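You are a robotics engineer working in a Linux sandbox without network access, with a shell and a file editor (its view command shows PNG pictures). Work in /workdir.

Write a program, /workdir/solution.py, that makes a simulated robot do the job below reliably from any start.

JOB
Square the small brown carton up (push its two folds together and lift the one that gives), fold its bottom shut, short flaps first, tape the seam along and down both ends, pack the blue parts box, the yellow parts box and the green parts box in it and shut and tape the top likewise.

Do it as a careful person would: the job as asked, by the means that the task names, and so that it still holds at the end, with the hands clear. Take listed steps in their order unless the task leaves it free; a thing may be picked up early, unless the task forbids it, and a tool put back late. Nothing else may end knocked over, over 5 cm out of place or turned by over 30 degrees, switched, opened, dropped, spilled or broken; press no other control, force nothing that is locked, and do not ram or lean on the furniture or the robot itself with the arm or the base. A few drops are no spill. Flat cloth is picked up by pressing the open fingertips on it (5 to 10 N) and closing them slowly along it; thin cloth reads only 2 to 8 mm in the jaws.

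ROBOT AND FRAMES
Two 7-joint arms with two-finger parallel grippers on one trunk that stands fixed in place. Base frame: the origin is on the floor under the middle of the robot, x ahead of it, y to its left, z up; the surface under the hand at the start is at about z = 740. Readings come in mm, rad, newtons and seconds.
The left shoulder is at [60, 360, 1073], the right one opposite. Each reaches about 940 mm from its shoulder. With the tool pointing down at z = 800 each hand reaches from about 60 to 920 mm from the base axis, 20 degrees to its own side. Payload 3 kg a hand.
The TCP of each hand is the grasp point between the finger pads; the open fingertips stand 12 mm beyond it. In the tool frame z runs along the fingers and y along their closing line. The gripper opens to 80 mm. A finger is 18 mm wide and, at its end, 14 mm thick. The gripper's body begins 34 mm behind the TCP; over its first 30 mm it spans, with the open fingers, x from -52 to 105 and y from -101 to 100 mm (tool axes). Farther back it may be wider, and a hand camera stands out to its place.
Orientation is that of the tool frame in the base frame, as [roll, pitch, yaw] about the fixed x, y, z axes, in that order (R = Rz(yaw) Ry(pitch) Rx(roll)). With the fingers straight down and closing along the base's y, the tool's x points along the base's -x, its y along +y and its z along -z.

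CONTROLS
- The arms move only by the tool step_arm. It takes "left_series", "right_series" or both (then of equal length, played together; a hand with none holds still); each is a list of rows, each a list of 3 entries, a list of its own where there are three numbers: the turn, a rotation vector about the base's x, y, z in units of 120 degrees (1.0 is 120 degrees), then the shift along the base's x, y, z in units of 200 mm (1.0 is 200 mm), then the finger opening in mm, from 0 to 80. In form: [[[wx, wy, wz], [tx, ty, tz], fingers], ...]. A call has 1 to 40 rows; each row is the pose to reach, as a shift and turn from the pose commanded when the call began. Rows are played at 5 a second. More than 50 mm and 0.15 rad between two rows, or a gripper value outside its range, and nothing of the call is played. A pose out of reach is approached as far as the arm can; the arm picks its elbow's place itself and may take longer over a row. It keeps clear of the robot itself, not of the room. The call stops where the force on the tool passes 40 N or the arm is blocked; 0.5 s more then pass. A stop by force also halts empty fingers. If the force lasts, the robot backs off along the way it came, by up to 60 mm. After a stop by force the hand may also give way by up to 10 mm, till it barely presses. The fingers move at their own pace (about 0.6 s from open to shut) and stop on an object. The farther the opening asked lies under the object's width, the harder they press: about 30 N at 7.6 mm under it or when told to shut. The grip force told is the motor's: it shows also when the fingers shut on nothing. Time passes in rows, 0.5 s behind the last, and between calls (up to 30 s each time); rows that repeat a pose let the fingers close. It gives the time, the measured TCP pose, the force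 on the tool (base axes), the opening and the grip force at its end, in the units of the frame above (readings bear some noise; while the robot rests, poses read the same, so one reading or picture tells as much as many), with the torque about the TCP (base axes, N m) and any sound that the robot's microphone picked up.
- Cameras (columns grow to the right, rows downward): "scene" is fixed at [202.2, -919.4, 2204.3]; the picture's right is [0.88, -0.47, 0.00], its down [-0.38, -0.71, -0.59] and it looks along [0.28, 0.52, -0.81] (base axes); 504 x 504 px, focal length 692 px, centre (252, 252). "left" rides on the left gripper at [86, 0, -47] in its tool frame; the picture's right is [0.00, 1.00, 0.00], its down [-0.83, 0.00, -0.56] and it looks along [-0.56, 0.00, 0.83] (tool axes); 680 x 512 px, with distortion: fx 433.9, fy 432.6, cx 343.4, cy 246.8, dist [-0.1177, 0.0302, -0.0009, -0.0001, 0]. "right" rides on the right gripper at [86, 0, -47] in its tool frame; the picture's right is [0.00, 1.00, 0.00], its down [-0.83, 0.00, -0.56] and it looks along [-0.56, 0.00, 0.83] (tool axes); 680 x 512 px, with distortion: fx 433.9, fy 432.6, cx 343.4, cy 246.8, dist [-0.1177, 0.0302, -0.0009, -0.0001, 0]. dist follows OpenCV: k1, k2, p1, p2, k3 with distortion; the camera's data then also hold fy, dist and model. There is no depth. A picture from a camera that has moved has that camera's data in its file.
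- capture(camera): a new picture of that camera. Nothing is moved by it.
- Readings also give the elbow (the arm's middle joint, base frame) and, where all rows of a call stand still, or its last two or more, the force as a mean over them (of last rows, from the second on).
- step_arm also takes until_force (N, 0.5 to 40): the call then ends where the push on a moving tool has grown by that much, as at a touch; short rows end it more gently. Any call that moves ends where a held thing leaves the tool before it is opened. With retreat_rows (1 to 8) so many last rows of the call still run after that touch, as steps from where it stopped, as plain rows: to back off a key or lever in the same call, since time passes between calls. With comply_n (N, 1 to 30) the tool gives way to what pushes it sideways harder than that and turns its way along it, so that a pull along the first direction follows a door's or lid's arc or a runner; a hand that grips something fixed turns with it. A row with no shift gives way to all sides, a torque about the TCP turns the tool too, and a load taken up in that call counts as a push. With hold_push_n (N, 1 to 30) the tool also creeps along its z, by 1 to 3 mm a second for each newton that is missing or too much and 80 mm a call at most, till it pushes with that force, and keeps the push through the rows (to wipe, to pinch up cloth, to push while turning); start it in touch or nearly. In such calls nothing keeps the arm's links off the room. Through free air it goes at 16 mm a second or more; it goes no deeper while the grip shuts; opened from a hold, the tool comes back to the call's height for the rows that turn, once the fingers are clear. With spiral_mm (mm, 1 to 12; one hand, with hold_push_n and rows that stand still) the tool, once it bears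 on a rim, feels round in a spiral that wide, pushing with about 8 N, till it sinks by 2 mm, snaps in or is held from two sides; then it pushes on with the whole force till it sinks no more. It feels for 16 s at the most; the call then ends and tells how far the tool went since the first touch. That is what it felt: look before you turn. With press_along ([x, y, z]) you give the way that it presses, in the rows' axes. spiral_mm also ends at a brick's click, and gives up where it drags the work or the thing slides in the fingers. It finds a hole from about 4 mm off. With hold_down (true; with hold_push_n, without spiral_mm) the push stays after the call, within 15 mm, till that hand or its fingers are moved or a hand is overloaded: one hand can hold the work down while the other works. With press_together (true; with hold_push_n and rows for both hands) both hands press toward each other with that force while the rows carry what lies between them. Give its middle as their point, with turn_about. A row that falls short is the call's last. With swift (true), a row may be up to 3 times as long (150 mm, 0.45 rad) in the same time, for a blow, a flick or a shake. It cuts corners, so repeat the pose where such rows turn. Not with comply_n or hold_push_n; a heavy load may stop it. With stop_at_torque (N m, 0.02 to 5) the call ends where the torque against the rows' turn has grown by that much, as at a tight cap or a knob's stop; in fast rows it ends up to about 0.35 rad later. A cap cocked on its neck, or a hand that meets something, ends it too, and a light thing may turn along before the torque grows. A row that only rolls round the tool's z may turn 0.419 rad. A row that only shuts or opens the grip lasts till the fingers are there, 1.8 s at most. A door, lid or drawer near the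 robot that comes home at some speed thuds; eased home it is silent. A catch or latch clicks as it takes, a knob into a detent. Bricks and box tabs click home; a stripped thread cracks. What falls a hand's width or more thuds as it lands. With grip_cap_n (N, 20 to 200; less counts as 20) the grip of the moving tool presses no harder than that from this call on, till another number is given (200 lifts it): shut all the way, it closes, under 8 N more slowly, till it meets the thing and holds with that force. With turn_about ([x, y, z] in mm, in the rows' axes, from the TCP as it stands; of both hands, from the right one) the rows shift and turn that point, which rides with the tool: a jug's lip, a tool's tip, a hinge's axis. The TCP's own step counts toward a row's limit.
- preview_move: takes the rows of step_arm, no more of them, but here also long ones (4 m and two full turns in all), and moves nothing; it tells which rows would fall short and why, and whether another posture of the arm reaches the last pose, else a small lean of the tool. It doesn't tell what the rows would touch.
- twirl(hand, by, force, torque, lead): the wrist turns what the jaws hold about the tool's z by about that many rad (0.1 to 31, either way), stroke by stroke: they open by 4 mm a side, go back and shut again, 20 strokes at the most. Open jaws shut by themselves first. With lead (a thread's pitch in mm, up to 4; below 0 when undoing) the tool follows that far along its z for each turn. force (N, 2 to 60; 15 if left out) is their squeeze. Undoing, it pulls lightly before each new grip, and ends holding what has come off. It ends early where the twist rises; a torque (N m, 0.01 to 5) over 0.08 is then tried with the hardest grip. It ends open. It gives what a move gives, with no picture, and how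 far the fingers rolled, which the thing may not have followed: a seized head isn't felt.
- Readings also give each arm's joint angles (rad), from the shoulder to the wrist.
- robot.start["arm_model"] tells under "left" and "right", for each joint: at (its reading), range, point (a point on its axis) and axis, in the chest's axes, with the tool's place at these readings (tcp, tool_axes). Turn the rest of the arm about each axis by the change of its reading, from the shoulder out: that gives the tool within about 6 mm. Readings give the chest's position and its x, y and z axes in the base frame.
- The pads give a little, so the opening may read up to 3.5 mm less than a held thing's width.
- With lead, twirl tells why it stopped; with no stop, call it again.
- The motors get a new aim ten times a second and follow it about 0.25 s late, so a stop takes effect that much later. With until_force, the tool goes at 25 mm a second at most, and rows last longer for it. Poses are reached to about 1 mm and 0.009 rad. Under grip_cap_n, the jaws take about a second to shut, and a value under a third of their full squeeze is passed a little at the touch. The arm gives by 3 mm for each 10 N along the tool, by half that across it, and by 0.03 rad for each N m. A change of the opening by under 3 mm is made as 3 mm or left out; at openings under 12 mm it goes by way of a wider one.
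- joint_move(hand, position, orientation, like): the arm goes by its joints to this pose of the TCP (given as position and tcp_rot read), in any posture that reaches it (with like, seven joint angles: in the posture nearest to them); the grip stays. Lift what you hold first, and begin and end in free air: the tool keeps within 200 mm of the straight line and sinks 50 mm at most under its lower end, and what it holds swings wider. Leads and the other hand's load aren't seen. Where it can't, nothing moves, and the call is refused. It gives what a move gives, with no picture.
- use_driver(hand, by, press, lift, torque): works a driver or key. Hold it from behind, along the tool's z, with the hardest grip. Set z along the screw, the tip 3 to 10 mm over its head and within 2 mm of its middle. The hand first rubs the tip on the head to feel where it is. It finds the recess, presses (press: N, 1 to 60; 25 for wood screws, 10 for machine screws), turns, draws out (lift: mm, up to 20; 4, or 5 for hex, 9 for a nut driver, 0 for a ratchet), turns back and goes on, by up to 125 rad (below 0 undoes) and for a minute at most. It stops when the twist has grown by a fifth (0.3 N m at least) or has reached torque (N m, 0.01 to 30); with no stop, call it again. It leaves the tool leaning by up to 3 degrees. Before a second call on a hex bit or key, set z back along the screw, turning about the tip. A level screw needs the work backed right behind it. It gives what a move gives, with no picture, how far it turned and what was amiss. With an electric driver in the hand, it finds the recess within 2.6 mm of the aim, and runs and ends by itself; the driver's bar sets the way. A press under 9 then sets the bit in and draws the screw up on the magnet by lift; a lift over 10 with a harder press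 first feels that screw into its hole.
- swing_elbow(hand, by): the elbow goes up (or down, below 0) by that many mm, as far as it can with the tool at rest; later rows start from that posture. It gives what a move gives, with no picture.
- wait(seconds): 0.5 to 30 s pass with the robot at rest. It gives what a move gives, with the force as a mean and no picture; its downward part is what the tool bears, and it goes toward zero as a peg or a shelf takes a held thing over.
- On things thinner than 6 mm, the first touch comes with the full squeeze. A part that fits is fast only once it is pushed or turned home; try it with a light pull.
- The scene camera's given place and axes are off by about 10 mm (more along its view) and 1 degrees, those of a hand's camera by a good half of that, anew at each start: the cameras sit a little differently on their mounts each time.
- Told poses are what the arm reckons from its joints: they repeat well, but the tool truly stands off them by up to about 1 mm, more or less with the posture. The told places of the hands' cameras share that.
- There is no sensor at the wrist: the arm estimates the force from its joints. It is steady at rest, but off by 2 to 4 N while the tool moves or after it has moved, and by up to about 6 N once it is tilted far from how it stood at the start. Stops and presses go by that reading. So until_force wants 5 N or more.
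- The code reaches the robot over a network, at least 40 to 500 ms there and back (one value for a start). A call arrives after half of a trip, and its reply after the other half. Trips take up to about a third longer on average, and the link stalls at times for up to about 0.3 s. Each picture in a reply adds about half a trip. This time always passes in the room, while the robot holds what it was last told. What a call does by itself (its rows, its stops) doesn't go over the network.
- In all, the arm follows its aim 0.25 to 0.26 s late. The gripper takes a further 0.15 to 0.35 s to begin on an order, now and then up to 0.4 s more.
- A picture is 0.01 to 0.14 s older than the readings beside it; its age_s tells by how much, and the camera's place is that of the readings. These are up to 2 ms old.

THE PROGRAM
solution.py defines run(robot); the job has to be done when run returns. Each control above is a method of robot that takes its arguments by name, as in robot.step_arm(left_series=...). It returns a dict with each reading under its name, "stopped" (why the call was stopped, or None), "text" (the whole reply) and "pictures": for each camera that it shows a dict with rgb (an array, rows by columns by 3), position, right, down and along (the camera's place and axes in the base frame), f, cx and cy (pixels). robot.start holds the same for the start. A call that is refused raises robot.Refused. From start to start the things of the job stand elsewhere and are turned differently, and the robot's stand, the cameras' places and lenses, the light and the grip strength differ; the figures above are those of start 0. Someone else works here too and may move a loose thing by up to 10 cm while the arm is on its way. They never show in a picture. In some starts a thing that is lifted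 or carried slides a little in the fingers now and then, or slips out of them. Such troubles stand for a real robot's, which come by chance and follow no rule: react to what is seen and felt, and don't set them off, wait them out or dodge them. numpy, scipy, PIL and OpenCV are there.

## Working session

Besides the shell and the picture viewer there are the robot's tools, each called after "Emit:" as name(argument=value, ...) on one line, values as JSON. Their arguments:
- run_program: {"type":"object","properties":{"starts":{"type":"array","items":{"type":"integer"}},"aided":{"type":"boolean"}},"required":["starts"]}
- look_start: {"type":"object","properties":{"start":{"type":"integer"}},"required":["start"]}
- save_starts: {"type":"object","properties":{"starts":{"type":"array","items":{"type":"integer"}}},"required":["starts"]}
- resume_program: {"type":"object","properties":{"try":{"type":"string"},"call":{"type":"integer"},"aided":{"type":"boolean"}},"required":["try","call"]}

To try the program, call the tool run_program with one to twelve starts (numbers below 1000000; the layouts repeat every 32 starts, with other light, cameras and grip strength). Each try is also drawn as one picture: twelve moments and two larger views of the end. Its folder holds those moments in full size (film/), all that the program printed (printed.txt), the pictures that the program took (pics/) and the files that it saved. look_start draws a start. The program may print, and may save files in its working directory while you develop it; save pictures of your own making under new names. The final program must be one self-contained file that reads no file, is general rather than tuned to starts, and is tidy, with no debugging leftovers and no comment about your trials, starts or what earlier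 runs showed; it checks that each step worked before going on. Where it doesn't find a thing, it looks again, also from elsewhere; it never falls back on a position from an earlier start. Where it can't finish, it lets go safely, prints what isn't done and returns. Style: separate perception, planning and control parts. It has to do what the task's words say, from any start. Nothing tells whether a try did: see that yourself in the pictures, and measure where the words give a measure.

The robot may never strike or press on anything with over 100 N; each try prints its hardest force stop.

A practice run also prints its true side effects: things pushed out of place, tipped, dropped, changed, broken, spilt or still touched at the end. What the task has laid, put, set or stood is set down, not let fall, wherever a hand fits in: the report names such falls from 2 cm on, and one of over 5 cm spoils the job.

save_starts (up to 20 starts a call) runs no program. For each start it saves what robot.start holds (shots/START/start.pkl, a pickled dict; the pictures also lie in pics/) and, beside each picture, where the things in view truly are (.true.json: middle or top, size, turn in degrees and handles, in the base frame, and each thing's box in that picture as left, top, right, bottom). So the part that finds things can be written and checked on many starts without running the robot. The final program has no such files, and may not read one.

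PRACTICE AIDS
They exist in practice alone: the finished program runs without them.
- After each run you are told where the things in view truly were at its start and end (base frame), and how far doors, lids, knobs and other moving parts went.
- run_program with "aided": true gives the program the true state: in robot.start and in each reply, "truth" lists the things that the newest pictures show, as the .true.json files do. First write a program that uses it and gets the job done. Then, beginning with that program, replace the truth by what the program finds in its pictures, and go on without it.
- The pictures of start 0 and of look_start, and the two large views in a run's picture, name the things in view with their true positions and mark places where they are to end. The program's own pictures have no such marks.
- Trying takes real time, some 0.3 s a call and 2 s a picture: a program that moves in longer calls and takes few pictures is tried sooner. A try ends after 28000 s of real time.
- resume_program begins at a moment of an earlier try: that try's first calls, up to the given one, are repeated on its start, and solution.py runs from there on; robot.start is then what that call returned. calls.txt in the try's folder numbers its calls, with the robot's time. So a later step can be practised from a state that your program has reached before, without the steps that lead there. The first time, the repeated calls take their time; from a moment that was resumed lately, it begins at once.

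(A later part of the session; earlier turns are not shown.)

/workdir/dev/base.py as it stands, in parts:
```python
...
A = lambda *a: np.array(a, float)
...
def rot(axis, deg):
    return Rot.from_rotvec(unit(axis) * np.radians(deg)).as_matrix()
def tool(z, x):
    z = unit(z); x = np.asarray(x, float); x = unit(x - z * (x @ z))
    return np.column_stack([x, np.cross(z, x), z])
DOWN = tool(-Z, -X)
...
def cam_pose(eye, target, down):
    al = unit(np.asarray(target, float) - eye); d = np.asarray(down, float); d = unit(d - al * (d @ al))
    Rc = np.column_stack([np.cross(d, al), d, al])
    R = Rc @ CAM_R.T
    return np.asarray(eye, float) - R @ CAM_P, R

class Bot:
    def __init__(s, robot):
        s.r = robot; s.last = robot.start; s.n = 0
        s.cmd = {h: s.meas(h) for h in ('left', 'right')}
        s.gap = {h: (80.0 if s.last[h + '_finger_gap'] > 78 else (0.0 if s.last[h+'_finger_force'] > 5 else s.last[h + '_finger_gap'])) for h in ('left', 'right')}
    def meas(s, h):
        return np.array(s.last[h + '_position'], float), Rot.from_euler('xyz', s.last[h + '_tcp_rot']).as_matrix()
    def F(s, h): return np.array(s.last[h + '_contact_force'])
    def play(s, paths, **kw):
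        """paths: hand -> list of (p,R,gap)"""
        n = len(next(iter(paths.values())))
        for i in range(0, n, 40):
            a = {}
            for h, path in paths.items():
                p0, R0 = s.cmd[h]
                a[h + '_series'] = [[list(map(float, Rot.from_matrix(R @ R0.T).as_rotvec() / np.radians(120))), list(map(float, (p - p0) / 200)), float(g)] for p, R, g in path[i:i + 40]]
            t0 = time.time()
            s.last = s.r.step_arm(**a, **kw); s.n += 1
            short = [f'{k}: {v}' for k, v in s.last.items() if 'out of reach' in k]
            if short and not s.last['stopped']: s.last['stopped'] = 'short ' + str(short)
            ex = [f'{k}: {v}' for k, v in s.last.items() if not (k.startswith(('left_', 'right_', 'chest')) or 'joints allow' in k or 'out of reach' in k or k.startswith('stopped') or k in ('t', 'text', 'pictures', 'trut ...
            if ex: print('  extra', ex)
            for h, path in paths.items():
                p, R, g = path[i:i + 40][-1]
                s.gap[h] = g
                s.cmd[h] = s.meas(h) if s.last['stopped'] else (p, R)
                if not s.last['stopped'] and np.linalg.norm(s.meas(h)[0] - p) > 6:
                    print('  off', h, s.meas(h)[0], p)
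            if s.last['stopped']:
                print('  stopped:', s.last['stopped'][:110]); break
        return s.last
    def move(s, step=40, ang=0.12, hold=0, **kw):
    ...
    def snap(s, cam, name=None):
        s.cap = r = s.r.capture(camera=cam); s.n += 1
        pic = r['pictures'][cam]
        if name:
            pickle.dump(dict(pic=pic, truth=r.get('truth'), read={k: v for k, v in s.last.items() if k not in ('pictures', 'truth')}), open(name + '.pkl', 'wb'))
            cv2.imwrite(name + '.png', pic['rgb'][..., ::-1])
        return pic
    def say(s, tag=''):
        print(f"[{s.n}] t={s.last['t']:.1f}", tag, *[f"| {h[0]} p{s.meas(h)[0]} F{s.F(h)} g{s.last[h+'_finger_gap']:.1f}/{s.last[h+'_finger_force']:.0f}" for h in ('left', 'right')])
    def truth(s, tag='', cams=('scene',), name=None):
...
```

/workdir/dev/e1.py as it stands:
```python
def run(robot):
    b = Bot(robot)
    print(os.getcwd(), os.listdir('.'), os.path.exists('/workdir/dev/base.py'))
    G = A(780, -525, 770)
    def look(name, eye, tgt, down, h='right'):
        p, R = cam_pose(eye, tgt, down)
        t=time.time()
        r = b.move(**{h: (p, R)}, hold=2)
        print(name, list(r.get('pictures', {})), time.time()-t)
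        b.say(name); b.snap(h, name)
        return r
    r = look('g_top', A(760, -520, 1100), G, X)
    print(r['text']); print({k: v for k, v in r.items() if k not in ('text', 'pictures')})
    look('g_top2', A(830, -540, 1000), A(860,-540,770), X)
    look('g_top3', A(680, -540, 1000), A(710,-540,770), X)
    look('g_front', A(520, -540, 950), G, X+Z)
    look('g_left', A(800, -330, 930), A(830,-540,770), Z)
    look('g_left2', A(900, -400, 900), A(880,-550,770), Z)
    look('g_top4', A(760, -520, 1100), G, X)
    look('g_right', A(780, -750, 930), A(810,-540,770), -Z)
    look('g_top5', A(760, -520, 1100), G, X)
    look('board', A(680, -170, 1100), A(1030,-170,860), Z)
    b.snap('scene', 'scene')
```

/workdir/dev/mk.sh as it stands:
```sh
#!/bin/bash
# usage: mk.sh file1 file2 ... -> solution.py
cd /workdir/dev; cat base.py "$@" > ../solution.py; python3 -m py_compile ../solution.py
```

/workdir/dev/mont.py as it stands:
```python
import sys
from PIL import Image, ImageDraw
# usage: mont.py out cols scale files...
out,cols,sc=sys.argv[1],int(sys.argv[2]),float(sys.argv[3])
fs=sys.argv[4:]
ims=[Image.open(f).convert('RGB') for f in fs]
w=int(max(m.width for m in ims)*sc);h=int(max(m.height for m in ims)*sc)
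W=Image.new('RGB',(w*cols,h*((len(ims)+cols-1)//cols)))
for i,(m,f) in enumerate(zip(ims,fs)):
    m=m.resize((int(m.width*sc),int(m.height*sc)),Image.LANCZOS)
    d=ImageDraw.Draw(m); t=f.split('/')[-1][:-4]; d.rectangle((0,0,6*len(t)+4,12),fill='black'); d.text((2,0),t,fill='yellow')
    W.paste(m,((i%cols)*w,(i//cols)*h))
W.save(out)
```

Emit:
resume_program(try="005_start10", call=11, aided=true)

```text
start 10: the program ran to its end; ended at 29 s after 16 calls; force stops 0; side effects: pc carton left is still touched; picture: runs/006_start10/film.png
truly, at the start (base frame, mm): small brown carton middle [730.0, -100.0, 742.0], turned -90.0 degrees; blue parts box middle [915.0, 106.0, 760.0], turned 109.0 degrees; small brown carton inside top [685.0, -100.0, 828.0], turned -90.0 degrees; yellow parts box middle [658.0, 217.0, 760.0], turned 137.0 degrees; green parts box middle [815.0, 119.0, 760.0], turned 89.0 degrees; small brown carton back bottom flap middle [636.0, -270.0, 752.0], turned to 0.0 degrees (shut 90.0, open 0.0); small brown carton right bottom flap middle [640.0, -305.0, 745.0], turned to -0.0 degrees (shut 90.0, open 0.0); small brown carton back wall middle [730.0, -270.0, 752.0], turned to 178.0 degrees (shut 90.0, open 0.0); small brown carton right wall middle [730.0, -305.0, 745.0], turned to 2.0 degrees (shut 90.0, open 0.0); small brown carton front bottom flap middle [636.0, -100.0, 742.0], turned to 0.0 degrees (shut 90.0, open 0.0); small brown carton left bottom flap middle [640.0, -65.0, 749.0], turned to 0.0 degrees (shut 90.0, open 0.0); red button middle [640.0, 380.0, 746.0], turned -90.0 degrees; small brown carton back top flap middle [824.0, -270.0, 752.0], turned to 0.0 degrees (shut 90.0, open 0.0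); small brown carton right top flap middle [820.0, -305.0, 745.0], turned to -0.0 degrees (shut 90.0, open 0.0); cream shaft socket middle [633.0, 459.0, 750.0], turned -80.0 degrees; small brown carton left wall middle [730.0, -65.0, 749.0], turned to 2.0 degrees (shut 90.0, open 0.0)
truly, at the end (base frame, mm): small brown carton middle [730.0, -104.0, 742.0], turned -90.0 degrees; blue parts box middle [915.0, 106.0, 760.0], turned 109.0 degrees; green parts box middle [815.0, 119.0, 760.0], turned 89.0 degrees; small brown carton left wall middle [730.0, -68.0, 749.0], turned to 2.0 degrees (shut 90.0, open 0.0); small brown carton left bottom flap middle [640.0, -69.0, 749.0], turned to 0.0 degrees (shut 90.0, open 0.0); small brown carton left top flap middle [819.0, -68.0, 749.0], turned to 0.0 degrees (shut 90.0, open 0.0); small brown carton right wall middle [730.0, -309.0, 745.0], turned to 2.0 degrees (shut 90.0, open 0.0); small brown carton front bottom flap middle [636.0, -104.0, 742.0], turned to 0.0 degrees (shut 90.0, open 0.0); small brown carton back wall middle [730.0, -273.0, 752.0], turned to 178.0 degrees (shut 90.0, open 0.0); small brown carton front top flap middle [823.0, -103.0, 742.0], turned to 0.0 degrees (shut 90.0, open 0.0); small brown carton right bottom flap middle [640.0, -309.0, 745.0], turned to -0.0 degrees (shut 90.0, open 0.0); small brown carton right top flap middle [820.0, -308.0, 745.0], turned to -0.0 degrees (shut 90.0, open 0.0); small brown carton back bottom flap middle [636.0, -274.0, 752.0], turned to 0.0 degrees (shut 90.0, open 0.0); small brown carton back top flap middle [824.0, -273.0, 752.0], turned to 0.0 degrees (shut 90.0, open 0.0); red tape gun middle [754.0, -523.0, 769.0], turned 5.0 degrees; leaflet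 middle [1024.0, -185.0, 873.0], turned -90.0 degrees
truly, parts that move: small brown carton back bottom flap turns from 90 (shut) to 0 (open) degrees: 0 at the start, 0 to 0 on the way, 0 at the end; small brown carton right bottom flap turns from 90 (shut) to 0 (open) degrees: -0 at the start, -0 to -0 on the way, -0 at the end; small brown carton back wall turns from 90 (shut) to 0 (open) degrees: 178 at the start, 178 to 178 on the way, 178 at the end; small brown carton right wall turns from 90 (shut) to 0 (open) degrees: 2 at the start, 2 to 2 on the way, 2 at the end; small brown carton front bottom flap turns from 90 (shut) to 0 (open) degrees: 0 at the start, 0 to 0 on the way, 0 at the end; small brown carton left bottom flap turns from 90 (shut) to 0 (open) degrees: 0 at the start, 0 to 0 on the way, 0 at the end; small brown carton back top flap turns from 90 (shut) to 0 (open) degrees: 0 at the start, 0 to 0 on the way, 0 at the end; small brown carton right top flap turns from 90 (shut) to 0 (open) degrees: -0 at the start, -0 to -0 on the way, -0 at the end
dict_keys(['stopped', 'text', 't', 'left_position', 'left_tcp_rot', 'left_contact_force', 'left_moment', 'left_finger_gap', 'left_finger_force', 'left_joint angles', 'left_elbow', 'right_position', 'right_tcp_rot', 'right_contact_force', 'right_moment', 'right_finger_gap', 'right_finger_force', 'right_joint angles', 'right_elbow', 'chest position', 'chest axes', 'taken', 'truth', 'pictures', 'arm_model'])
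[1] t=17.7 th 5 | l p[715.2  27.4 756.2] F[0.4 0.5 0.8] g29.8/0 | r p[ 730.1 -412.   764.7] F[-0.7  1.2 -1.1] g30.1/0
   T 5 [730.0, -103.0, 742.0] yaw -90.0 tilt 0 bbf=0 btf=0 bw=178 fbf=0 ftf=0 lbf=0 ltf=0 lw=2 rbf=-0
[3] t=19.3 th 10 | l p[715.2  27.4 756.2] F[0.3 0.6 1. ] g29.8/0 | r p[ 729.5 -410.8  778.9] F[ 1.2  1.  -0.9] g30.1/0
   T 10 [730.0, -103.0, 742.0] yaw -90.0 tilt 0 bbf=0 btf=0 bw=178 fbf=0 ftf=0 lbf=0 ltf=0 lw=2 rbf=-0
[5] t=21.1 th 20 | l p[715.2  27.4 756.2] F[0.  0.8 1.1] g29.8/0 | r p[ 729.8 -403.1  808.2] F[-1.5  1.6 -0.2] g30.1/0
   T 20 [730.0, -103.0, 742.0] yaw -90.0 tilt 0 bbf=0 btf=0 bw=178 fbf=0 lbf=0 ltf=0 lw=2 rbf=-0 rtf=-0 rw=2
[7] t=22.8 th 30 | l p[715.2  27.4 756.2] F[0.4 0.2 1.4] g29.8/0 | r p[ 729.8 -390.5  834.5] F[ 0.9  0.8 -1.4] g30.1/0
   T 30 [730.0, -103.0, 742.0] yaw -90.0 tilt 0 bbf=0 bw=178 fbf=0 ftf=0 lbf=0 ltf=0 lw=2 rbf=-0 rtf=-0 rw=2
[9] t=24.5 th 40 | l p[715.2  27.4 756.2] F[0.4 0.3 0.6] g30.1/0 | r p[ 729.7 -373.5  858.9] F[-0.8  0.6 -1. ] g30.1/0
   T 40 [730.0, -104.0, 742.0] yaw -90.0 tilt 0 bbf=0 btf=0 bw=178 fbf=0 ftf=0 lbf=0 ltf=0 lw=2 rbf=-0 rtf=-0 rw=2
[11] t=26.1 th 50 | l p[715.2  27.3 756.2] F[0.7 0.1 0.8] g30.1/0 | r p[ 730.1 -352.3  880.3] F[ 0.   1.2 -1.9] g30.1/0
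   T 50 [730.0, -104.0, 742.0] yaw -90.0 tilt 0 bbf=0 btf=0 bw=178 fbf=0 ftf=0 lbf=0 ltf=0 lw=2 rbf=-0 rtf=-0 rw=2
[13] t=27.8 th 60 | l p[715.2  27.3 756.2] F[ 0.6 -0.3  0.5] g30.1/0 | r p[ 729.7 -328.3  896.7] F[ 0.   1.  -1.5] g30.1/0
   T 60 [730.0, -104.0, 742.0] yaw -90.0 tilt 0 bbf=0 btf=0 bw=178 fbf=0 ftf=0 lbf=0 ltf=0 lw=2 rbf=-0 rtf=-0 rw=2
```

```bash
cd /workdir; cat > dev/e2.py <<'E'
def run(robot):
    b = Bot(robot)
    RR = b.cmd['right'][1]
    p0 = b.meas('right')[0]
    b.move(right=(p0 + A(0, 4, 0),), hold=2); b.say('press')
    b.truth('press')
    prev = 2
    for th in (5, 10, 20, 30, 40, 50, 60):
        path = []
        for a in np.radians(np.linspace(prev, th, 4)[1:]):
            path.append((p0 + A(0, 170 * (1 - np.cos(a)) + 4, 170 * (np.sin(a) - np.sin(np.radians(2)))), RR, 30))
        prev = th
        b.play({'right': path}); b.say(f'th {th}')
        b.truth(th, name=f'b{th}')
    b.snap('left', 'b_l'); b.snap('right', 'b_r')
E
dev/mk.sh e2.py
```

```text
(no output)
```

Emit:
resume_program(try="005_start10", call=12, aided=true)

```text
start 10: the program ran to its end; ended at 33 s after 18 calls; force stops 1, the hardest at 42 N; side effects: none; picture: runs/007_start10/film.png
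truly, at the start (base frame, mm): small brown carton middle [730.0, -100.0, 742.0], turned -90.0 degrees; blue parts box middle [915.0, 106.0, 760.0], turned 109.0 degrees; small brown carton inside top [685.0, -100.0, 828.0], turned -90.0 degrees; yellow parts box middle [658.0, 217.0, 760.0], turned 137.0 degrees; green parts box middle [815.0, 119.0, 760.0], turned 89.0 degrees; small brown carton back bottom flap middle [636.0, -270.0, 752.0], turned to 0.0 degrees (shut 90.0, open 0.0); small brown carton right bottom flap middle [640.0, -305.0, 745.0], turned to -0.0 degrees (shut 90.0, open 0.0); small brown carton back wall middle [730.0, -270.0, 752.0], turned to 178.0 degrees (shut 90.0, open 0.0); small brown carton right wall middle [730.0, -305.0, 745.0], turned to 2.0 degrees (shut 90.0, open 0.0); small brown carton front bottom flap middle [636.0, -100.0, 742.0], turned to 0.0 degrees (shut 90.0, open 0.0); small brown carton left bottom flap middle [640.0, -65.0, 749.0], turned to 0.0 degrees (shut 90.0, open 0.0); red button middle [640.0, 380.0, 746.0], turned -90.0 degrees; small brown carton back top flap middle [824.0, -270.0, 752.0], turned to 0.0 degrees (shut 90.0, open 0.0); small brown carton right top flap middle [820.0, -305.0, 745.0], turned to -0.0 degrees (shut 90.0, open 0.0); cream shaft socket middle [633.0, 459.0, 750.0], turned -80.0 degrees; small brown carton left wall middle [730.0, -65.0, 749.0], turned to 2.0 degrees (shut 90.0, open 0.0)
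truly, at the end (base frame, mm): small brown carton middle [733.0, -62.0, 742.0], turned -90.0 degrees; blue parts box middle [915.0, 106.0, 760.0], turned 109.0 degrees; green parts box middle [815.0, 119.0, 760.0], turned 89.0 degrees; small brown carton left wall middle [733.0, -26.0, 749.0], turned to 2.0 degrees (shut 90.0, open 0.0); small brown carton left bottom flap middle [643.0, -27.0, 749.0], turned to 0.2 degrees (shut 90.0, open 0.0); small brown carton left top flap middle [823.0, -26.0, 749.0], turned to 0.2 degrees (shut 90.0, open 0.0); small brown carton front bottom flap middle [639.0, -62.0, 742.0], turned to -0.0 degrees (shut 90.0, open 0.0); small brown carton front top flap middle [827.0, -61.0, 742.0], turned to -0.0 degrees (shut 90.0, open 0.0); small brown carton right wall middle [734.0, -267.0, 745.0], turned to 2.0 degrees (shut 90.0, open 0.0); small brown carton back wall middle [734.0, -231.0, 752.0], turned to 178.0 degrees (shut 90.0, open 0.0); small brown carton right bottom flap middle [644.0, -267.0, 745.0], turned to -0.1 degrees (shut 90.0, open 0.0); small brown carton right top flap middle [824.0, -266.0, 745.0], turned to -0.1 degrees (shut 90.0, open 0.0); small brown carton back bottom flap middle [640.0, -232.0, 751.0], turned to 0.5 degrees (shut 90.0, open 0.0); small brown carton back top flap middle [828.0, -231.0, 751.0], turned to 0.5 degrees (shut 90.0, open 0.0); red tape gun middle [754.0, -523.0, 769.0], turned 5.0 degrees; leaflet middle [1024.0, -185.0, 873.0], turned -90.0 degrees
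truly, parts that move: small brown carton back bottom flap turns from 90 (shut) to 0 (open) degrees: 0 at the start, 0 to 0.5 on the way, 0.5 at the end; small brown carton right bottom flap turns from 90 (shut) to 0 (open) degrees: -0 at the start, -0.1 to -0 on the way, -0.1 at the end; small brown carton back wall turns from 90 (shut) to 0 (open) degrees: 178 at the start, 178 to 178 on the way, 178 at the end; small brown carton right wall turns from 90 (shut) to 0 (open) degrees: 2 at the start, 2 to 2 on the way, 2 at the end; small brown carton front bottom flap turns from 90 (shut) to 0 (open) degrees: 0 at the start, 0 to 0 on the way, -0 at the end; small brown carton left bottom flap turns from 90 (shut) to 0 (open) degrees: 0 at the start, 0 to 0.2 on the way, 0.2 at the end; small brown carton back top flap turns from 90 (shut) to 0 (open) degrees: 0 at the start, 0 to 0.5 on the way, 0.5 at the end; small brown carton right top flap turns from 90 (shut) to 0 (open) degrees: -0 at the start, -0.1 to -0 on the way, -0.1 at the end
[1] t=20.5 press | l p[715.8  29.6 757.1] F[0.5 0.4 1.4] g30.1/0 | r p[ 730.  -398.   755.6] F[ 1.  -2.3 -1.5] g30.1/0
   T press [730.0, -99.0, 742.0] yaw -90.0 tilt 0 bbf=0 btf=0 bw=178 fbf=0 lbf=0 ltf=0 lw=2 rbf=-0 rtf=-0 rw=2
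[3] t=22.2 th 5 | l p[715.8  29.6 757.2] F[0.1 0.8 2.4] g30.1/0 | r p[ 729.6 -397.2  763.9] F[ 0.7 -2.9 -1.2] g30.1/0
   T 5 [730.0, -98.0, 744.0] yaw -90.0 tilt 1 bbf=0 btf=0 fbf=0 ftf=0 lbf=0 ltf=0 lw=2 rbf=-0 rtf=-0 rw=2
[5] t=23.8 th 10 | l p[715.6  29.8 757.1] F[0.4 1.2 2. ] g30.1/0 | r p[ 730.3 -396.2  778.8] F[ 1.6 -3.5  0. ] g30.1/0
   T 10 [730.0, -98.0, 749.0] yaw -90.0 tilt 3 bbf=0 btf=0 fbf=0 ftf=0 lbf=0 ltf=0 lw=2 rbf=-0 rtf=-0 rw=2
[7] t=25.5 th 20 | l p[715.9  30.3 757.6] F[0.3 2.8 2.8] g30.1/0 | r p[ 729.8 -391.   807.9] F[ 1.2 -7.1 -0.2] g30.1/0
   T 20 [730.0, -94.0, 757.0] yaw -90.0 tilt 7 bbf=0 btf=0 fbf=0 ftf=0 lbf=0 ltf=0 lw=2 rbf=-0 rtf=-0 rw=2
  off right [ 730.7 -379.5  835.1] [ 729.7 -373.6  834.3]
[9] t=27.2 th 30 | l p[716.8  31.8 759.3] F[1.4 6.1 4.4] g30.1/0 | r p[ 730.7 -379.5  835.1] F[  1.  -10.2  -0.3] g30.1/0
   T 30 [731.0, -87.0, 765.0] yaw -90.0 tilt 11 bbf=0 btf=0 fbf=0 ftf=0 lbf=0 ltf=0 lw=2 rbf=-0 rtf=-0 rw=2
  off right [ 730.5 -366.8  860.6] [ 729.7 -356.6  858.5]
[11] t=28.9 th 40 | l p[717.7  33.9 760.9] F[ 0.9 12.1  7.5] g30.1/1 | r p[ 730.5 -366.8  860.6] F[  0.6 -15.8   2.7] g30.1/0
   T 40 [731.0, -79.0, 772.0] yaw -90.0 tilt 15 bbf=0 btf=0 fbf=0 ftf=0 lbf=0 ltf=0 lw=2 rbf=-0 rtf=-0 rw=2
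  off right [ 731.1 -351.8  884.4] [ 729.7 -335.7  879.5]
[13] t=30.5 th 50 | l p[719.   37.2 763. ] F[-1.5 18.2 11.5] g30.1/0 | r p[ 731.1 -351.8  884.4] F[  1.4 -27.3   7.3] g29.8/0
   T 50 [732.0, -69.0, 779.0] yaw -90.0 tilt 18 bbf=0 btf=0 bw=178 fbf=0 ftf=0 lbf=0 ltf=0 lw=2 rbf=-0 rtf=-0 rw=2
  extra ['stops so far: 1, the hardest at 42 N']
  stopped: stopped in row 3 (right hand): the force on the tool passed its limit at 42 N (the readings are from after the
[15] t=32.3 th 60 | l p[720.4  40.6 764. ] F[-0.4 -0.1 -0.5] g30.1/0 | r p[ 732.6 -338.8  900.2] F[ 0.8  0.8 -0.8] g30.1/0
   T 60 [733.0, -62.0, 742.0] yaw -90.0 tilt 0 bbf=0 btf=0 bw=178 fbf=-0 ftf=-0 lbf=0 ltf=0 lw=2 rbf=-0 rtf=-0 rw=2
```

```bash
cd /workdir; python3 - <<'E'
s=open('dev/base.py').read()
s=s.replace("""class Bot:
    def __init__(s, robot):
        s.r = robot; s.last = robot.start; s.n = 0""","""class Counted:
    def __init__(s, robot, n): s.robot = robot; s.n = n
    def __getattr__(s, k):
        v = getattr(s.robot, k)
        if k in ('start', 'Refused') or not callable(v): return v
        def f(**kw):
            s.n += 1
            return v(**kw)
        return f
class Bot:
    def __init__(s, robot, n0=0):
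        s.r = Counted(robot, n0); s.last = robot.start""")
s=s.replace("; s.n += 1\n","\n").replace("[{s.n}]","[{s.r.n}]")
open('dev/base.py','w').write(s)
E
cat > dev/e3.py <<'E'
def run(robot):
    b = Bot(robot)
    def look(name, eye, tgt, down, h='left'):
        p, R = cam_pose(eye, tgt, down)
        r = b.move(**{h: (p, R)}, hold=2)
        b.say(name); b.snap(h, name)
    P = A(560, -60, 950)
    b.move(right=(A(560,-150,1000), DOWN, 30), left=(A(500,300,1000), DOWN, 80))
    b.move(right=(P, DOWN, 30))
    look('h1', A(560, 200, 985), P + A(0, 0, 35), Z)
    b.move(right=(P, rot(Z, 90) @ DOWN, 30), hold=2)
    b.snap('left', 'h2')
    b.move(right=(P+A(0,60,10), rot(Z, 90) @ DOWN, 30), hold=2); b.say()
    b.snap('left', 'h3')
    b.move(right=(P, DOWN, 0))
    b.move(right=(P+A(0,-60,-50), DOWN, 0), hold=2); b.say()
    b.snap('left', 'h4')
    b.move(right=(P+A(0,-60,-50), rot(Z, 90) @ DOWN, 80), hold=3)
    b.snap('left', 'h5')
    b.move(left=(A(500,300,1000), DOWN, 80))
    b.move(right=(A(500,-300,950), DOWN, 80))
    look('c1', A(440, -330, 770), A(600, -330, 790), Z, 'right')
    look('c2', A(440, -100, 770), A(600, -100, 790), Z, 'right')
E
dev/mk.sh e3.py
```

```text
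(no output)
```

Emit:
run_program(starts=[10])

```text
start 10: the program ran to its end; ended at 39 s after 19 calls; force stops 0; side effects: none; picture: runs/008_start10/film.png
truly, at the start (base frame, mm): small brown carton middle [730.0, -100.0, 742.0], turned -90.0 degrees; blue parts box middle [915.0, 106.0, 760.0], turned 109.0 degrees; small brown carton inside top [685.0, -100.0, 828.0], turned -90.0 degrees; yellow parts box middle [658.0, 217.0, 760.0], turned 137.0 degrees; green parts box middle [815.0, 119.0, 760.0], turned 89.0 degrees; small brown carton back bottom flap middle [636.0, -270.0, 752.0], turned to 0.0 degrees (shut 90.0, open 0.0); small brown carton right bottom flap middle [640.0, -305.0, 745.0], turned to -0.0 degrees (shut 90.0, open 0.0); small brown carton back wall middle [730.0, -270.0, 752.0], turned to 178.0 degrees (shut 90.0, open 0.0); small brown carton right wall middle [730.0, -305.0, 745.0], turned to 2.0 degrees (shut 90.0, open 0.0); small brown carton front bottom flap middle [636.0, -100.0, 742.0], turned to 0.0 degrees (shut 90.0, open 0.0); small brown carton left bottom flap middle [640.0, -65.0, 749.0], turned to 0.0 degrees (shut 90.0, open 0.0); red button middle [640.0, 380.0, 746.0], turned -90.0 degrees; small brown carton back top flap middle [824.0, -270.0, 752.0], turned to 0.0 degrees (shut 90.0, open 0.0); small brown carton right top flap middle [820.0, -305.0, 745.0], turned to -0.0 degrees (shut 90.0, open 0.0); cream shaft socket middle [633.0, 459.0, 750.0], turned -80.0 degrees; small brown carton left wall middle [730.0, -65.0, 749.0], turned to 2.0 degrees (shut 90.0, open 0.0)
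truly, at the end (base frame, mm): small brown carton middle [730.0, -100.0, 742.0], turned -90.0 degrees; blue parts box middle [915.0, 106.0, 760.0], turned 109.0 degrees; small brown carton inside top [685.0, -100.0, 828.0], turned -90.0 degrees; yellow parts box middle [658.0, 217.0, 760.0], turned 137.0 degrees; green parts box middle [815.0, 119.0, 760.0], turned 89.0 degrees; small brown carton front bottom flap middle [636.0, -100.0, 742.0], turned to 0.0 degrees (shut 90.0, open 0.0); small brown carton left bottom flap middle [640.0, -65.0, 749.0], turned to 0.0 degrees (shut 90.0, open 0.0); small brown carton back bottom flap middle [636.0, -270.0, 752.0], turned to 0.0 degrees (shut 90.0, open 0.0); small brown carton left wall middle [730.0, -65.0, 749.0], turned to 2.0 degrees (shut 90.0, open 0.0); small brown carton right bottom flap middle [640.0, -305.0, 745.0], turned to -0.0 degrees (shut 90.0, open 0.0); small brown carton back wall middle [730.0, -270.0, 752.0], turned to 178.0 degrees (shut 90.0, open 0.0); red button middle [640.0, 380.0, 746.0], turned -90.0 degrees; small brown carton right wall middle [730.0, -305.0, 745.0], turned to 2.0 degrees (shut 90.0, open 0.0); small brown carton left top flap middle [820.0, -65.0, 749.0], turned to 0.0 degrees (shut 90.0, open 0.0); small brown carton front top flap middle [824.0, -100.0, 742.0], turned to 0.0 degrees (shut 90.0, open 0.0); cream shaft socket middle [633.0, 459.0, 750.0], turned -80.0 degrees
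truly, parts that move: small brown carton back bottom flap turns from 90 (shut) to 0 (open) degrees: 0 at the start, 0 to 0 on the way, 0 at the end; small brown carton right bottom flap turns from 90 (shut) to 0 (open) degrees: -0 at the start, -0 to -0 on the way, -0 at the end; small brown carton back wall turns from 90 (shut) to 0 (open) degrees: 178 at the start, 178 to 178 on the way, 178 at the end; small brown carton right wall turns from 90 (shut) to 0 (open) degrees: 2 at the start, 2 to 2 on the way, 2 at the end; small brown carton front bottom flap turns from 90 (shut) to 0 (open) degrees: 0 at the start, 0 to 0 on the way, 0 at the end; small brown carton left bottom flap turns from 90 (shut) to 0 (open) degrees: 0 at the start, 0 to 0 on the way, 0 at the end; small brown carton back top flap turns from 90 (shut) to 0 (open) degrees: 0 at the start, 0 to 0 on the way, 0 at the end; small brown carton right top flap turns from 90 (shut) to 0 (open) degrees: -0 at the start, -0 to -0 on the way, -0 at the end
[3] t=6.9 h1 | l p[ 559.8  112.4 1030.2] F[-1.1 -0.9  0.2] g80.0/0 | r p[559.7 -60.4 949.9] F[ 0.  -0.2 -1.2] g30.4/0
[7] t=13.0  | l p[ 559.9  112.7 1030.1] F[-1.5 -1.9 -1.2] g80.0/0 | r p[559.7  -0.3 960.2] F[ 1.2 -0.4  0.3] g30.4/0
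[10] t=18.4  | l p[ 559.9  112.4 1030.1] F[-1.7 -1.5 -1. ] g80.0/0 | r p[ 559.5 -120.3  900.4] F[1.  0.  0.8] g0.0/20
  stopped: short ['right hand out of reach, approached as far as the arm can: row 9 (row 9: joint 5 at its end (1 is at t
[16] t=35.5 c1 | l p[500.1 299.9 999.7] F[ 0.4  0.4 -1.4] g80.0/0 | r p[ 518.7 -326.4  841.9] F[-0.9  2.  -0.1] g80.0/0
[18] t=38.2 c2 | l p[ 499.9  299.8 1000. ] F[ 0.1 -0.3 -0.9] g80.0/0 | r p[ 520.2 -100.   824.8] F[-0.5  0.9 -0.4] g80.0/0
```

```bash
cd /workdir/runs/008_start10; python3 ../../dev/mont.py ../../pics/m.png 3 1 h1.png h2.png h3.png h4.png h5.png c2.png
```

```text
(no output)
```

View /workdir/pics/m.png

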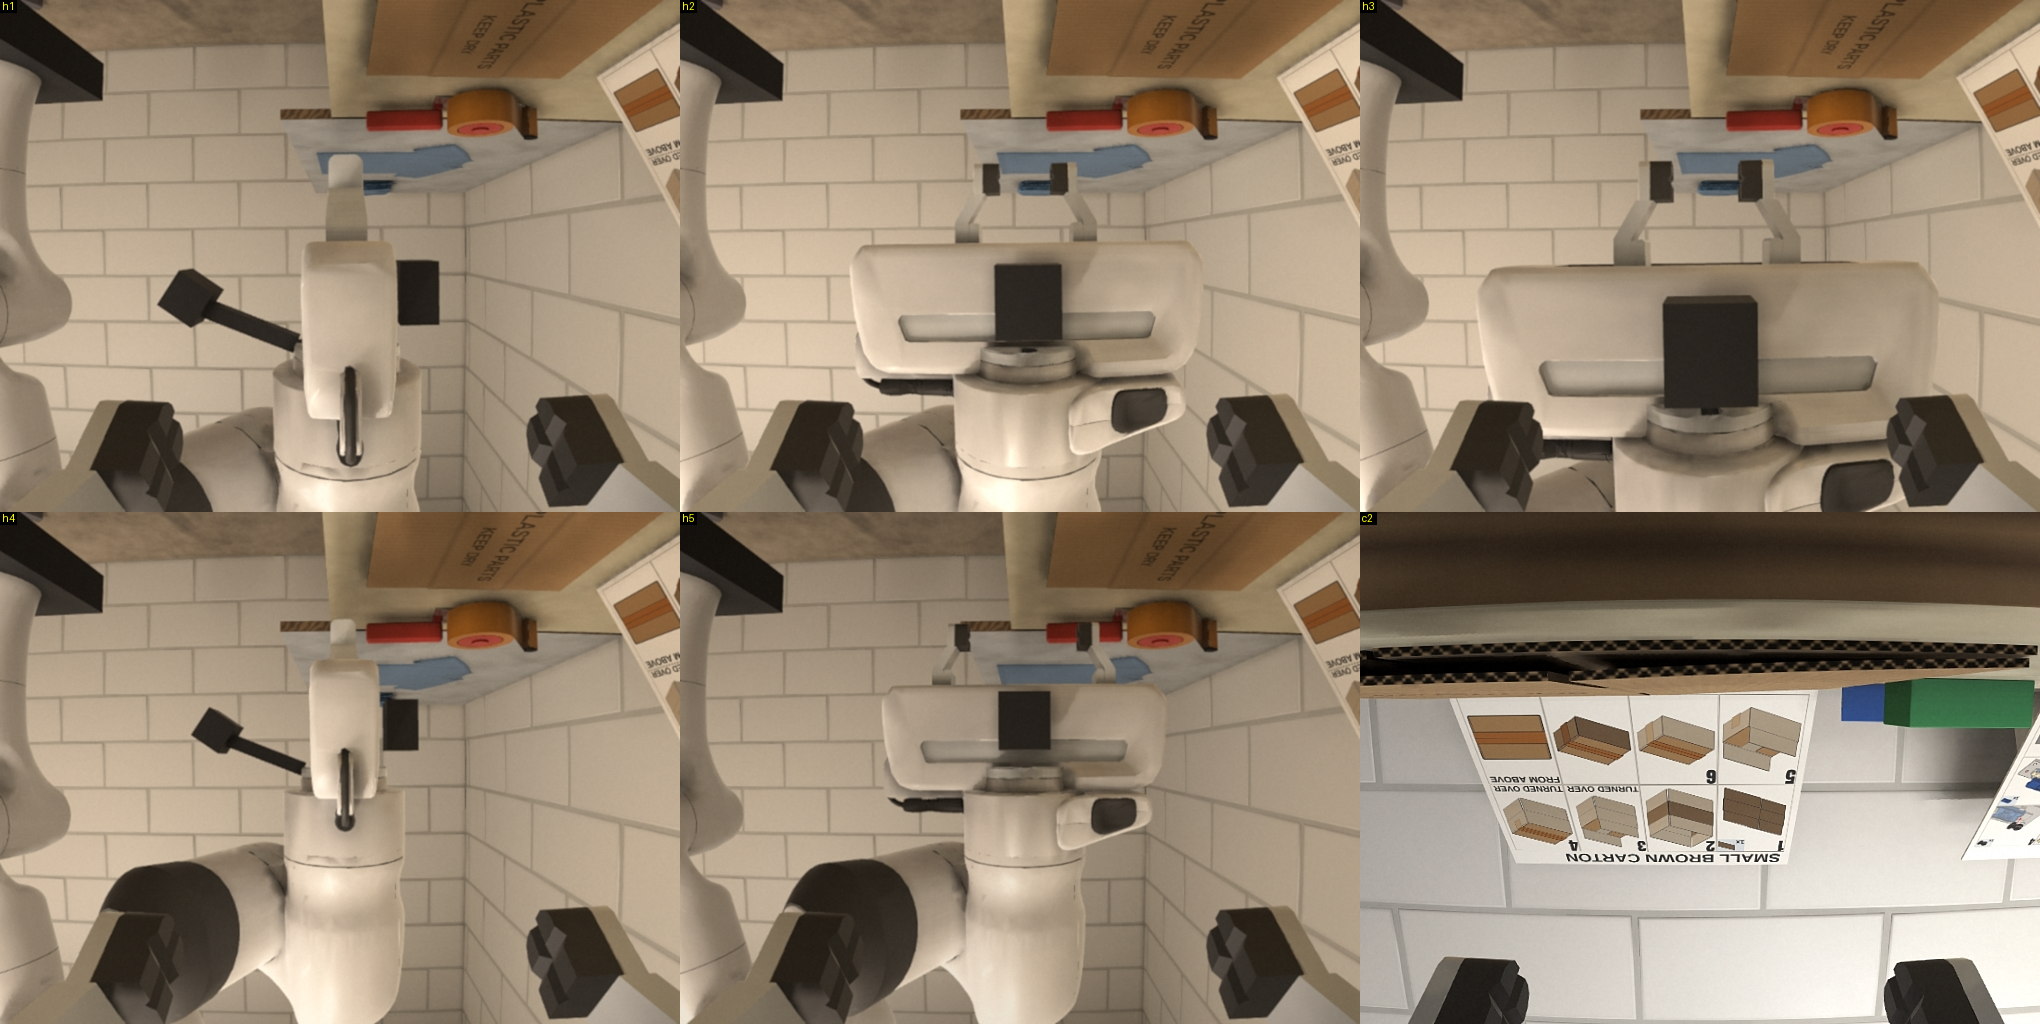

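```bash
cd /workdir; cat > dev/e2.py <<'E'
def run(robot):
    b = Bot(robot)
    RL = tool(A(0, -0.05, -1), Y)
    RR = tool(A(0, 0, -1), -Y)
    b.move(left=(A(700, 45, 800), RL, 12), right=(A(720, -420, 800), RR, 30), hold=1); b.say('above')
    b.move(left=(A(700, 40, 753),), right=(A(720, -410, 761.5),), hold=1); b.say('down')
    b.move(left=(A(700, 29, 753),), right=(A(720, -400, 761.5),), hold=1); b.say('in')
    b.truth('in')
    for y in (-396, -392, -388, -384, -380):
        b.move(right=(A(720, y, 761.5),), hold=2); b.say(f'press {y}')
        T = b.truth('press', ('scene', 'right'), f'p{y}')
        print({n: x['now'] for n, x in T.items() if 'wall' in n})
        if b.last['stopped']: break
E
dev/mk.sh e2.py
```

```text
(no output)
```

Emit:
run_program(starts=[10], aided=true)

```text
start 10: the program ran to its end; ended at 17 s after 19 calls; force stops 0; side effects: pc carton is still touched; pc carton right is still touched; pc carton back is still touched; pc carton left is still touched; picture: runs/009_start10/film.png
truly, at the start (base frame, mm): small brown carton middle [730.0, -100.0, 742.0], turned -90.0 degrees; blue parts box middle [915.0, 106.0, 760.0], turned 109.0 degrees; small brown carton inside top [685.0, -100.0, 828.0], turned -90.0 degrees; yellow parts box middle [658.0, 217.0, 760.0], turned 137.0 degrees; green parts box middle [815.0, 119.0, 760.0], turned 89.0 degrees; small brown carton back bottom flap middle [636.0, -270.0, 752.0], turned to 0.0 degrees (shut 90.0, open 0.0); small brown carton right bottom flap middle [640.0, -305.0, 745.0], turned to -0.0 degrees (shut 90.0, open 0.0); small brown carton back wall middle [730.0, -270.0, 752.0], turned to 178.0 degrees (shut 90.0, open 0.0); small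 brown carton right wall middle [730.0, -305.0, 745.0], turned to 2.0 degrees (shut 90.0, open 0.0); small brown carton front bottom flap middle [636.0, -100.0, 742.0], turned to 0.0 degrees (shut 90.0, open 0.0); small brown carton left bottom flap middle [640.0, -65.0, 749.0], turned to 0.0 degrees (shut 90.0, open 0.0); red button middle [640.0, 380.0, 746.0], turned -90.0 degrees; small brown carton back top flap middle [824.0, -270.0, 752.0], turned to 0.0 degrees (shut 90.0, open 0.0); small brown carton right top flap middle [820.0, -305.0, 745.0], turned to -0.0 degrees (shut 90.0, open 0.0); cream shaft socket middle [633.0, 459.0, 750.0], turned -80.0 degrees; small brown carton left wall middle [730.0, -65.0, 749.0], turned to 2.0 degrees (shut 90.0, open 0.0)
truly, at the end (base frame, mm): small brown carton middle [731.0, -92.0, 742.0], turned -90.0 degrees; blue parts box middle [915.0, 106.0, 760.0], turned 109.0 degrees; small brown carton inside top [687.0, -92.0, 828.0], turned -90.0 degrees; yellow parts box middle [658.0, 217.0, 760.0], turned 137.0 degrees; green parts box middle [815.0, 119.0, 760.0], turned 89.0 degrees; small brown carton right wall middle [731.0, -297.0, 745.0], turned to 2.2 degrees (shut 90.0, open 0.0); small brown carton left wall middle [731.0, -57.0, 749.0], turned to 2.2 degrees (shut 90.0, open 0.0); small brown carton left bottom flap middle [641.0, -57.0, 749.0], turned to 0.0 degrees (shut 90.0, open 0.0); small brown carton right bottom flap middle [641.0, -297.0, 745.0], turned to -0.0 degrees (shut 90.0, open 0.0); small brown carton back wall middle [731.0, -262.0, 752.0], turned to 177.8 degrees (shut 90.0, open 0.0); small brown carton right top flap middle [821.0, -297.0, 745.0], turned to -0.0 degrees (shut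 90.0, open 0.0); red tape gun middle [754.0, -523.0, 769.0], turned 5.0 degrees; small brown carton front bottom flap middle [637.0, -92.0, 742.0], turned to 0.0 degrees (shut 90.0, open 0.0); small brown carton left top flap middle [821.0, -57.0, 749.0], turned to 0.0 degrees (shut 90.0, open 0.0); small brown carton back bottom flap middle [637.0, -262.0, 752.0], turned to 0.0 degrees (shut 90.0, open 0.0); small brown carton back top flap middle [825.0, -262.0, 752.0], turned to 0.0 degrees (shut 90.0, open 0.0)
truly, parts that move: small brown carton back bottom flap turns from 90 (shut) to 0 (open) degrees: 0 at the start, 0 to 0 on the way, 0 at the end; small brown carton right bottom flap turns from 90 (shut) to 0 (open) degrees: -0 at the start, -0 to -0 on the way, -0 at the end; small brown carton back wall turns from 90 (shut) to 0 (open) degrees: 178 at the start, 177.8 to 178 on the way, 177.8 at the end; small brown carton right wall turns from 90 (shut) to 0 (open) degrees: 2 at the start, 2 to 2.2 on the way, 2.2 at the end; small brown carton front bottom flap turns from 90 (shut) to 0 (open) degrees: 0 at the start, 0 to 0 on the way, 0 at the end; small brown carton left bottom flap turns from 90 (shut) to 0 (open) degrees: 0 at the start, 0 to 0 on the way, 0 at the end; small brown carton back top flap turns from 90 (shut) to 0 (open) degrees: 0 at the start, 0 to 0 on the way, 0 at the end; small brown carton right top flap turns from 90 (shut) to 0 (open) degrees: -0 at the start, -0 to -0 on the way, -0 at the end
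[1] t=3.8 above | l p[700.   44.1 800.3] F[-1.2 -0.8  0.1] g12.5/0 | r p[ 720.  -420.7  799.7] F[ 0.5  0.2 -0.7] g30.1/0
[2] t=5.1 down | l p[699.6  40.  752.6] F[ 1.9  0.2 -0.5] g12.5/0 | r p[ 719.7 -410.6  761.3] F[-0.1  1.1  0.5] g30.1/0
[3] t=6.2 in | l p[699.8  28.9 752.7] F[ 0.5  1.1 -0.8] g12.5/0 | r p[ 720.1 -400.7  761.5] F[ 1.   0.4 -1.1] g30.1/0
   T in [730.0, -101.0, 742.0] yaw -90.0 tilt 0 bbf=0 btf=0 bw=178 fbf=0 ftf=0 lbf=0 ltf=0 lw=2 rbf=-0
[5] t=7.9 press -396 | l p[700.3  29.9 752.4] F[-0.2  3.5 -0.4] g12.5/0 | r p[ 719.9 -398.8  761.3] F[ 1.1 -2.3 -1.2] g30.1/0
   T press [730.0, -100.0, 742.0] yaw -90.0 tilt 0 bbf=0 btf=0 bw=178 fbf=0 ftf=0 lbf=0 ltf=0 lw=2 rbf=-0 rtf=-0 rw=2
{'C left wall': 2.0, 'C back wall': 178.0, 'C right wall': 2.0}
[8] t=9.9 press -392 | l p[700.5  31.9 752.3] F[1.2 6.5 0.3] g12.5/0 | r p[ 719.6 -396.5  761.4] F[ 0.8 -6.5 -1.2] g29.8/0
   T press [730.0, -97.0, 742.0] yaw -90.0 tilt 0 bbf=0 btf=0 bw=178 fbf=0 lbf=0 ltf=0 lw=2 rbf=-0 rtf=-0 rw=2
{'C right wall': 2.0, 'C left wall': 2.0, 'C back wall': 178.0}
  off right [ 719.7 -394.4  761.4] [ 720.  -388.   761.5]
[11] t=11.9 press -388 | l p[700.8  33.8 752. ] F[ 0.3 10.6  1.3] g12.5/0 | r p[ 719.7 -394.4  761.4] F[ 0.5 -9.7 -1.4] g29.8/0
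   T press [731.0, -96.0, 742.0] yaw -90.0 tilt 0 bbf=0 btf=0 bw=178 fbf=0 lbf=0 ltf=0 lw=2 rbf=-0 rtf=-0 rw=2
{'C right wall': 2.0, 'C left wall': 2.0, 'C back wall': 178.0}
  off right [ 719.9 -392.6  761.7] [ 720.  -384.   761.5]
[14] t=14.0 press -384 | l p[701.3  35.9 752.4] F[-0.6 13.1  2.3] g12.5/0 | r p[ 719.9 -392.6  761.7] F[  1.8 -14.   -1.9] g29.8/0
   T press [731.0, -94.0, 742.0] yaw -90.0 tilt 0 bbf=0 btf=0 bw=178 fbf=0 lbf=0 ltf=0 lw=2 rbf=-0 rtf=-0 rw=2
{'C right wall': 2.2, 'C left wall': 2.2, 'C back wall': 177.8}
  off right [ 720.  -390.7  761.9] [ 720.  -380.   761.5]
[17] t=16.0 press -380 | l p[701.9  37.3 752.3] F[-1.  15.8  3.1] g12.5/0 | r p[ 720.  -390.7  761.9] F[  1.9 -17.2  -2. ] g29.8/0
   T press [731.0, -92.0, 742.0] yaw -90.0 tilt 0 bbf=0 btf=0 bw=178 fbf=0 lbf=0 ltf=0 lw=2 rbf=-0 rtf=-0 rw=2
{'C right wall': 2.2, 'C left wall': 2.2, 'C back wall': 177.8}
```

```bash
cd /workdir; cat > dev/e2.py <<'E'
def run(robot):
    b = Bot(robot, 17)
    RR = b.cmd['right'][1]
    b.cmd['right'] = (A(720, -380, 761.5), RR); b.cmd['left'] = (A(700, 29, 753), b.cmd['left'][1]); b.gap['left'] = 12
    p0 = A(720, -380, 761.5)
    prev = 2
    for th in (3.5, 5, 8, 12, 20, 30, 40):
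        path = []
        for a in np.radians(np.linspace(prev, th, 4)[1:]):
            path.append((p0 + A(0, 170 * (1 - np.cos(a)) - (0 if th < 10 else 5), 170 * (np.sin(a) - np.sin(np.radians(2)))), RR, 30))
        prev = th
        b.play({'right': path}); b.say(f'th {th}')
        b.truth(th, name=f'b{th}')
        if b.last['stopped']: break
    b.snap('left', 'b_l'); b.snap('right', 'b_r')
E
dev/mk.sh e2.py
```

```text
(no output)
```

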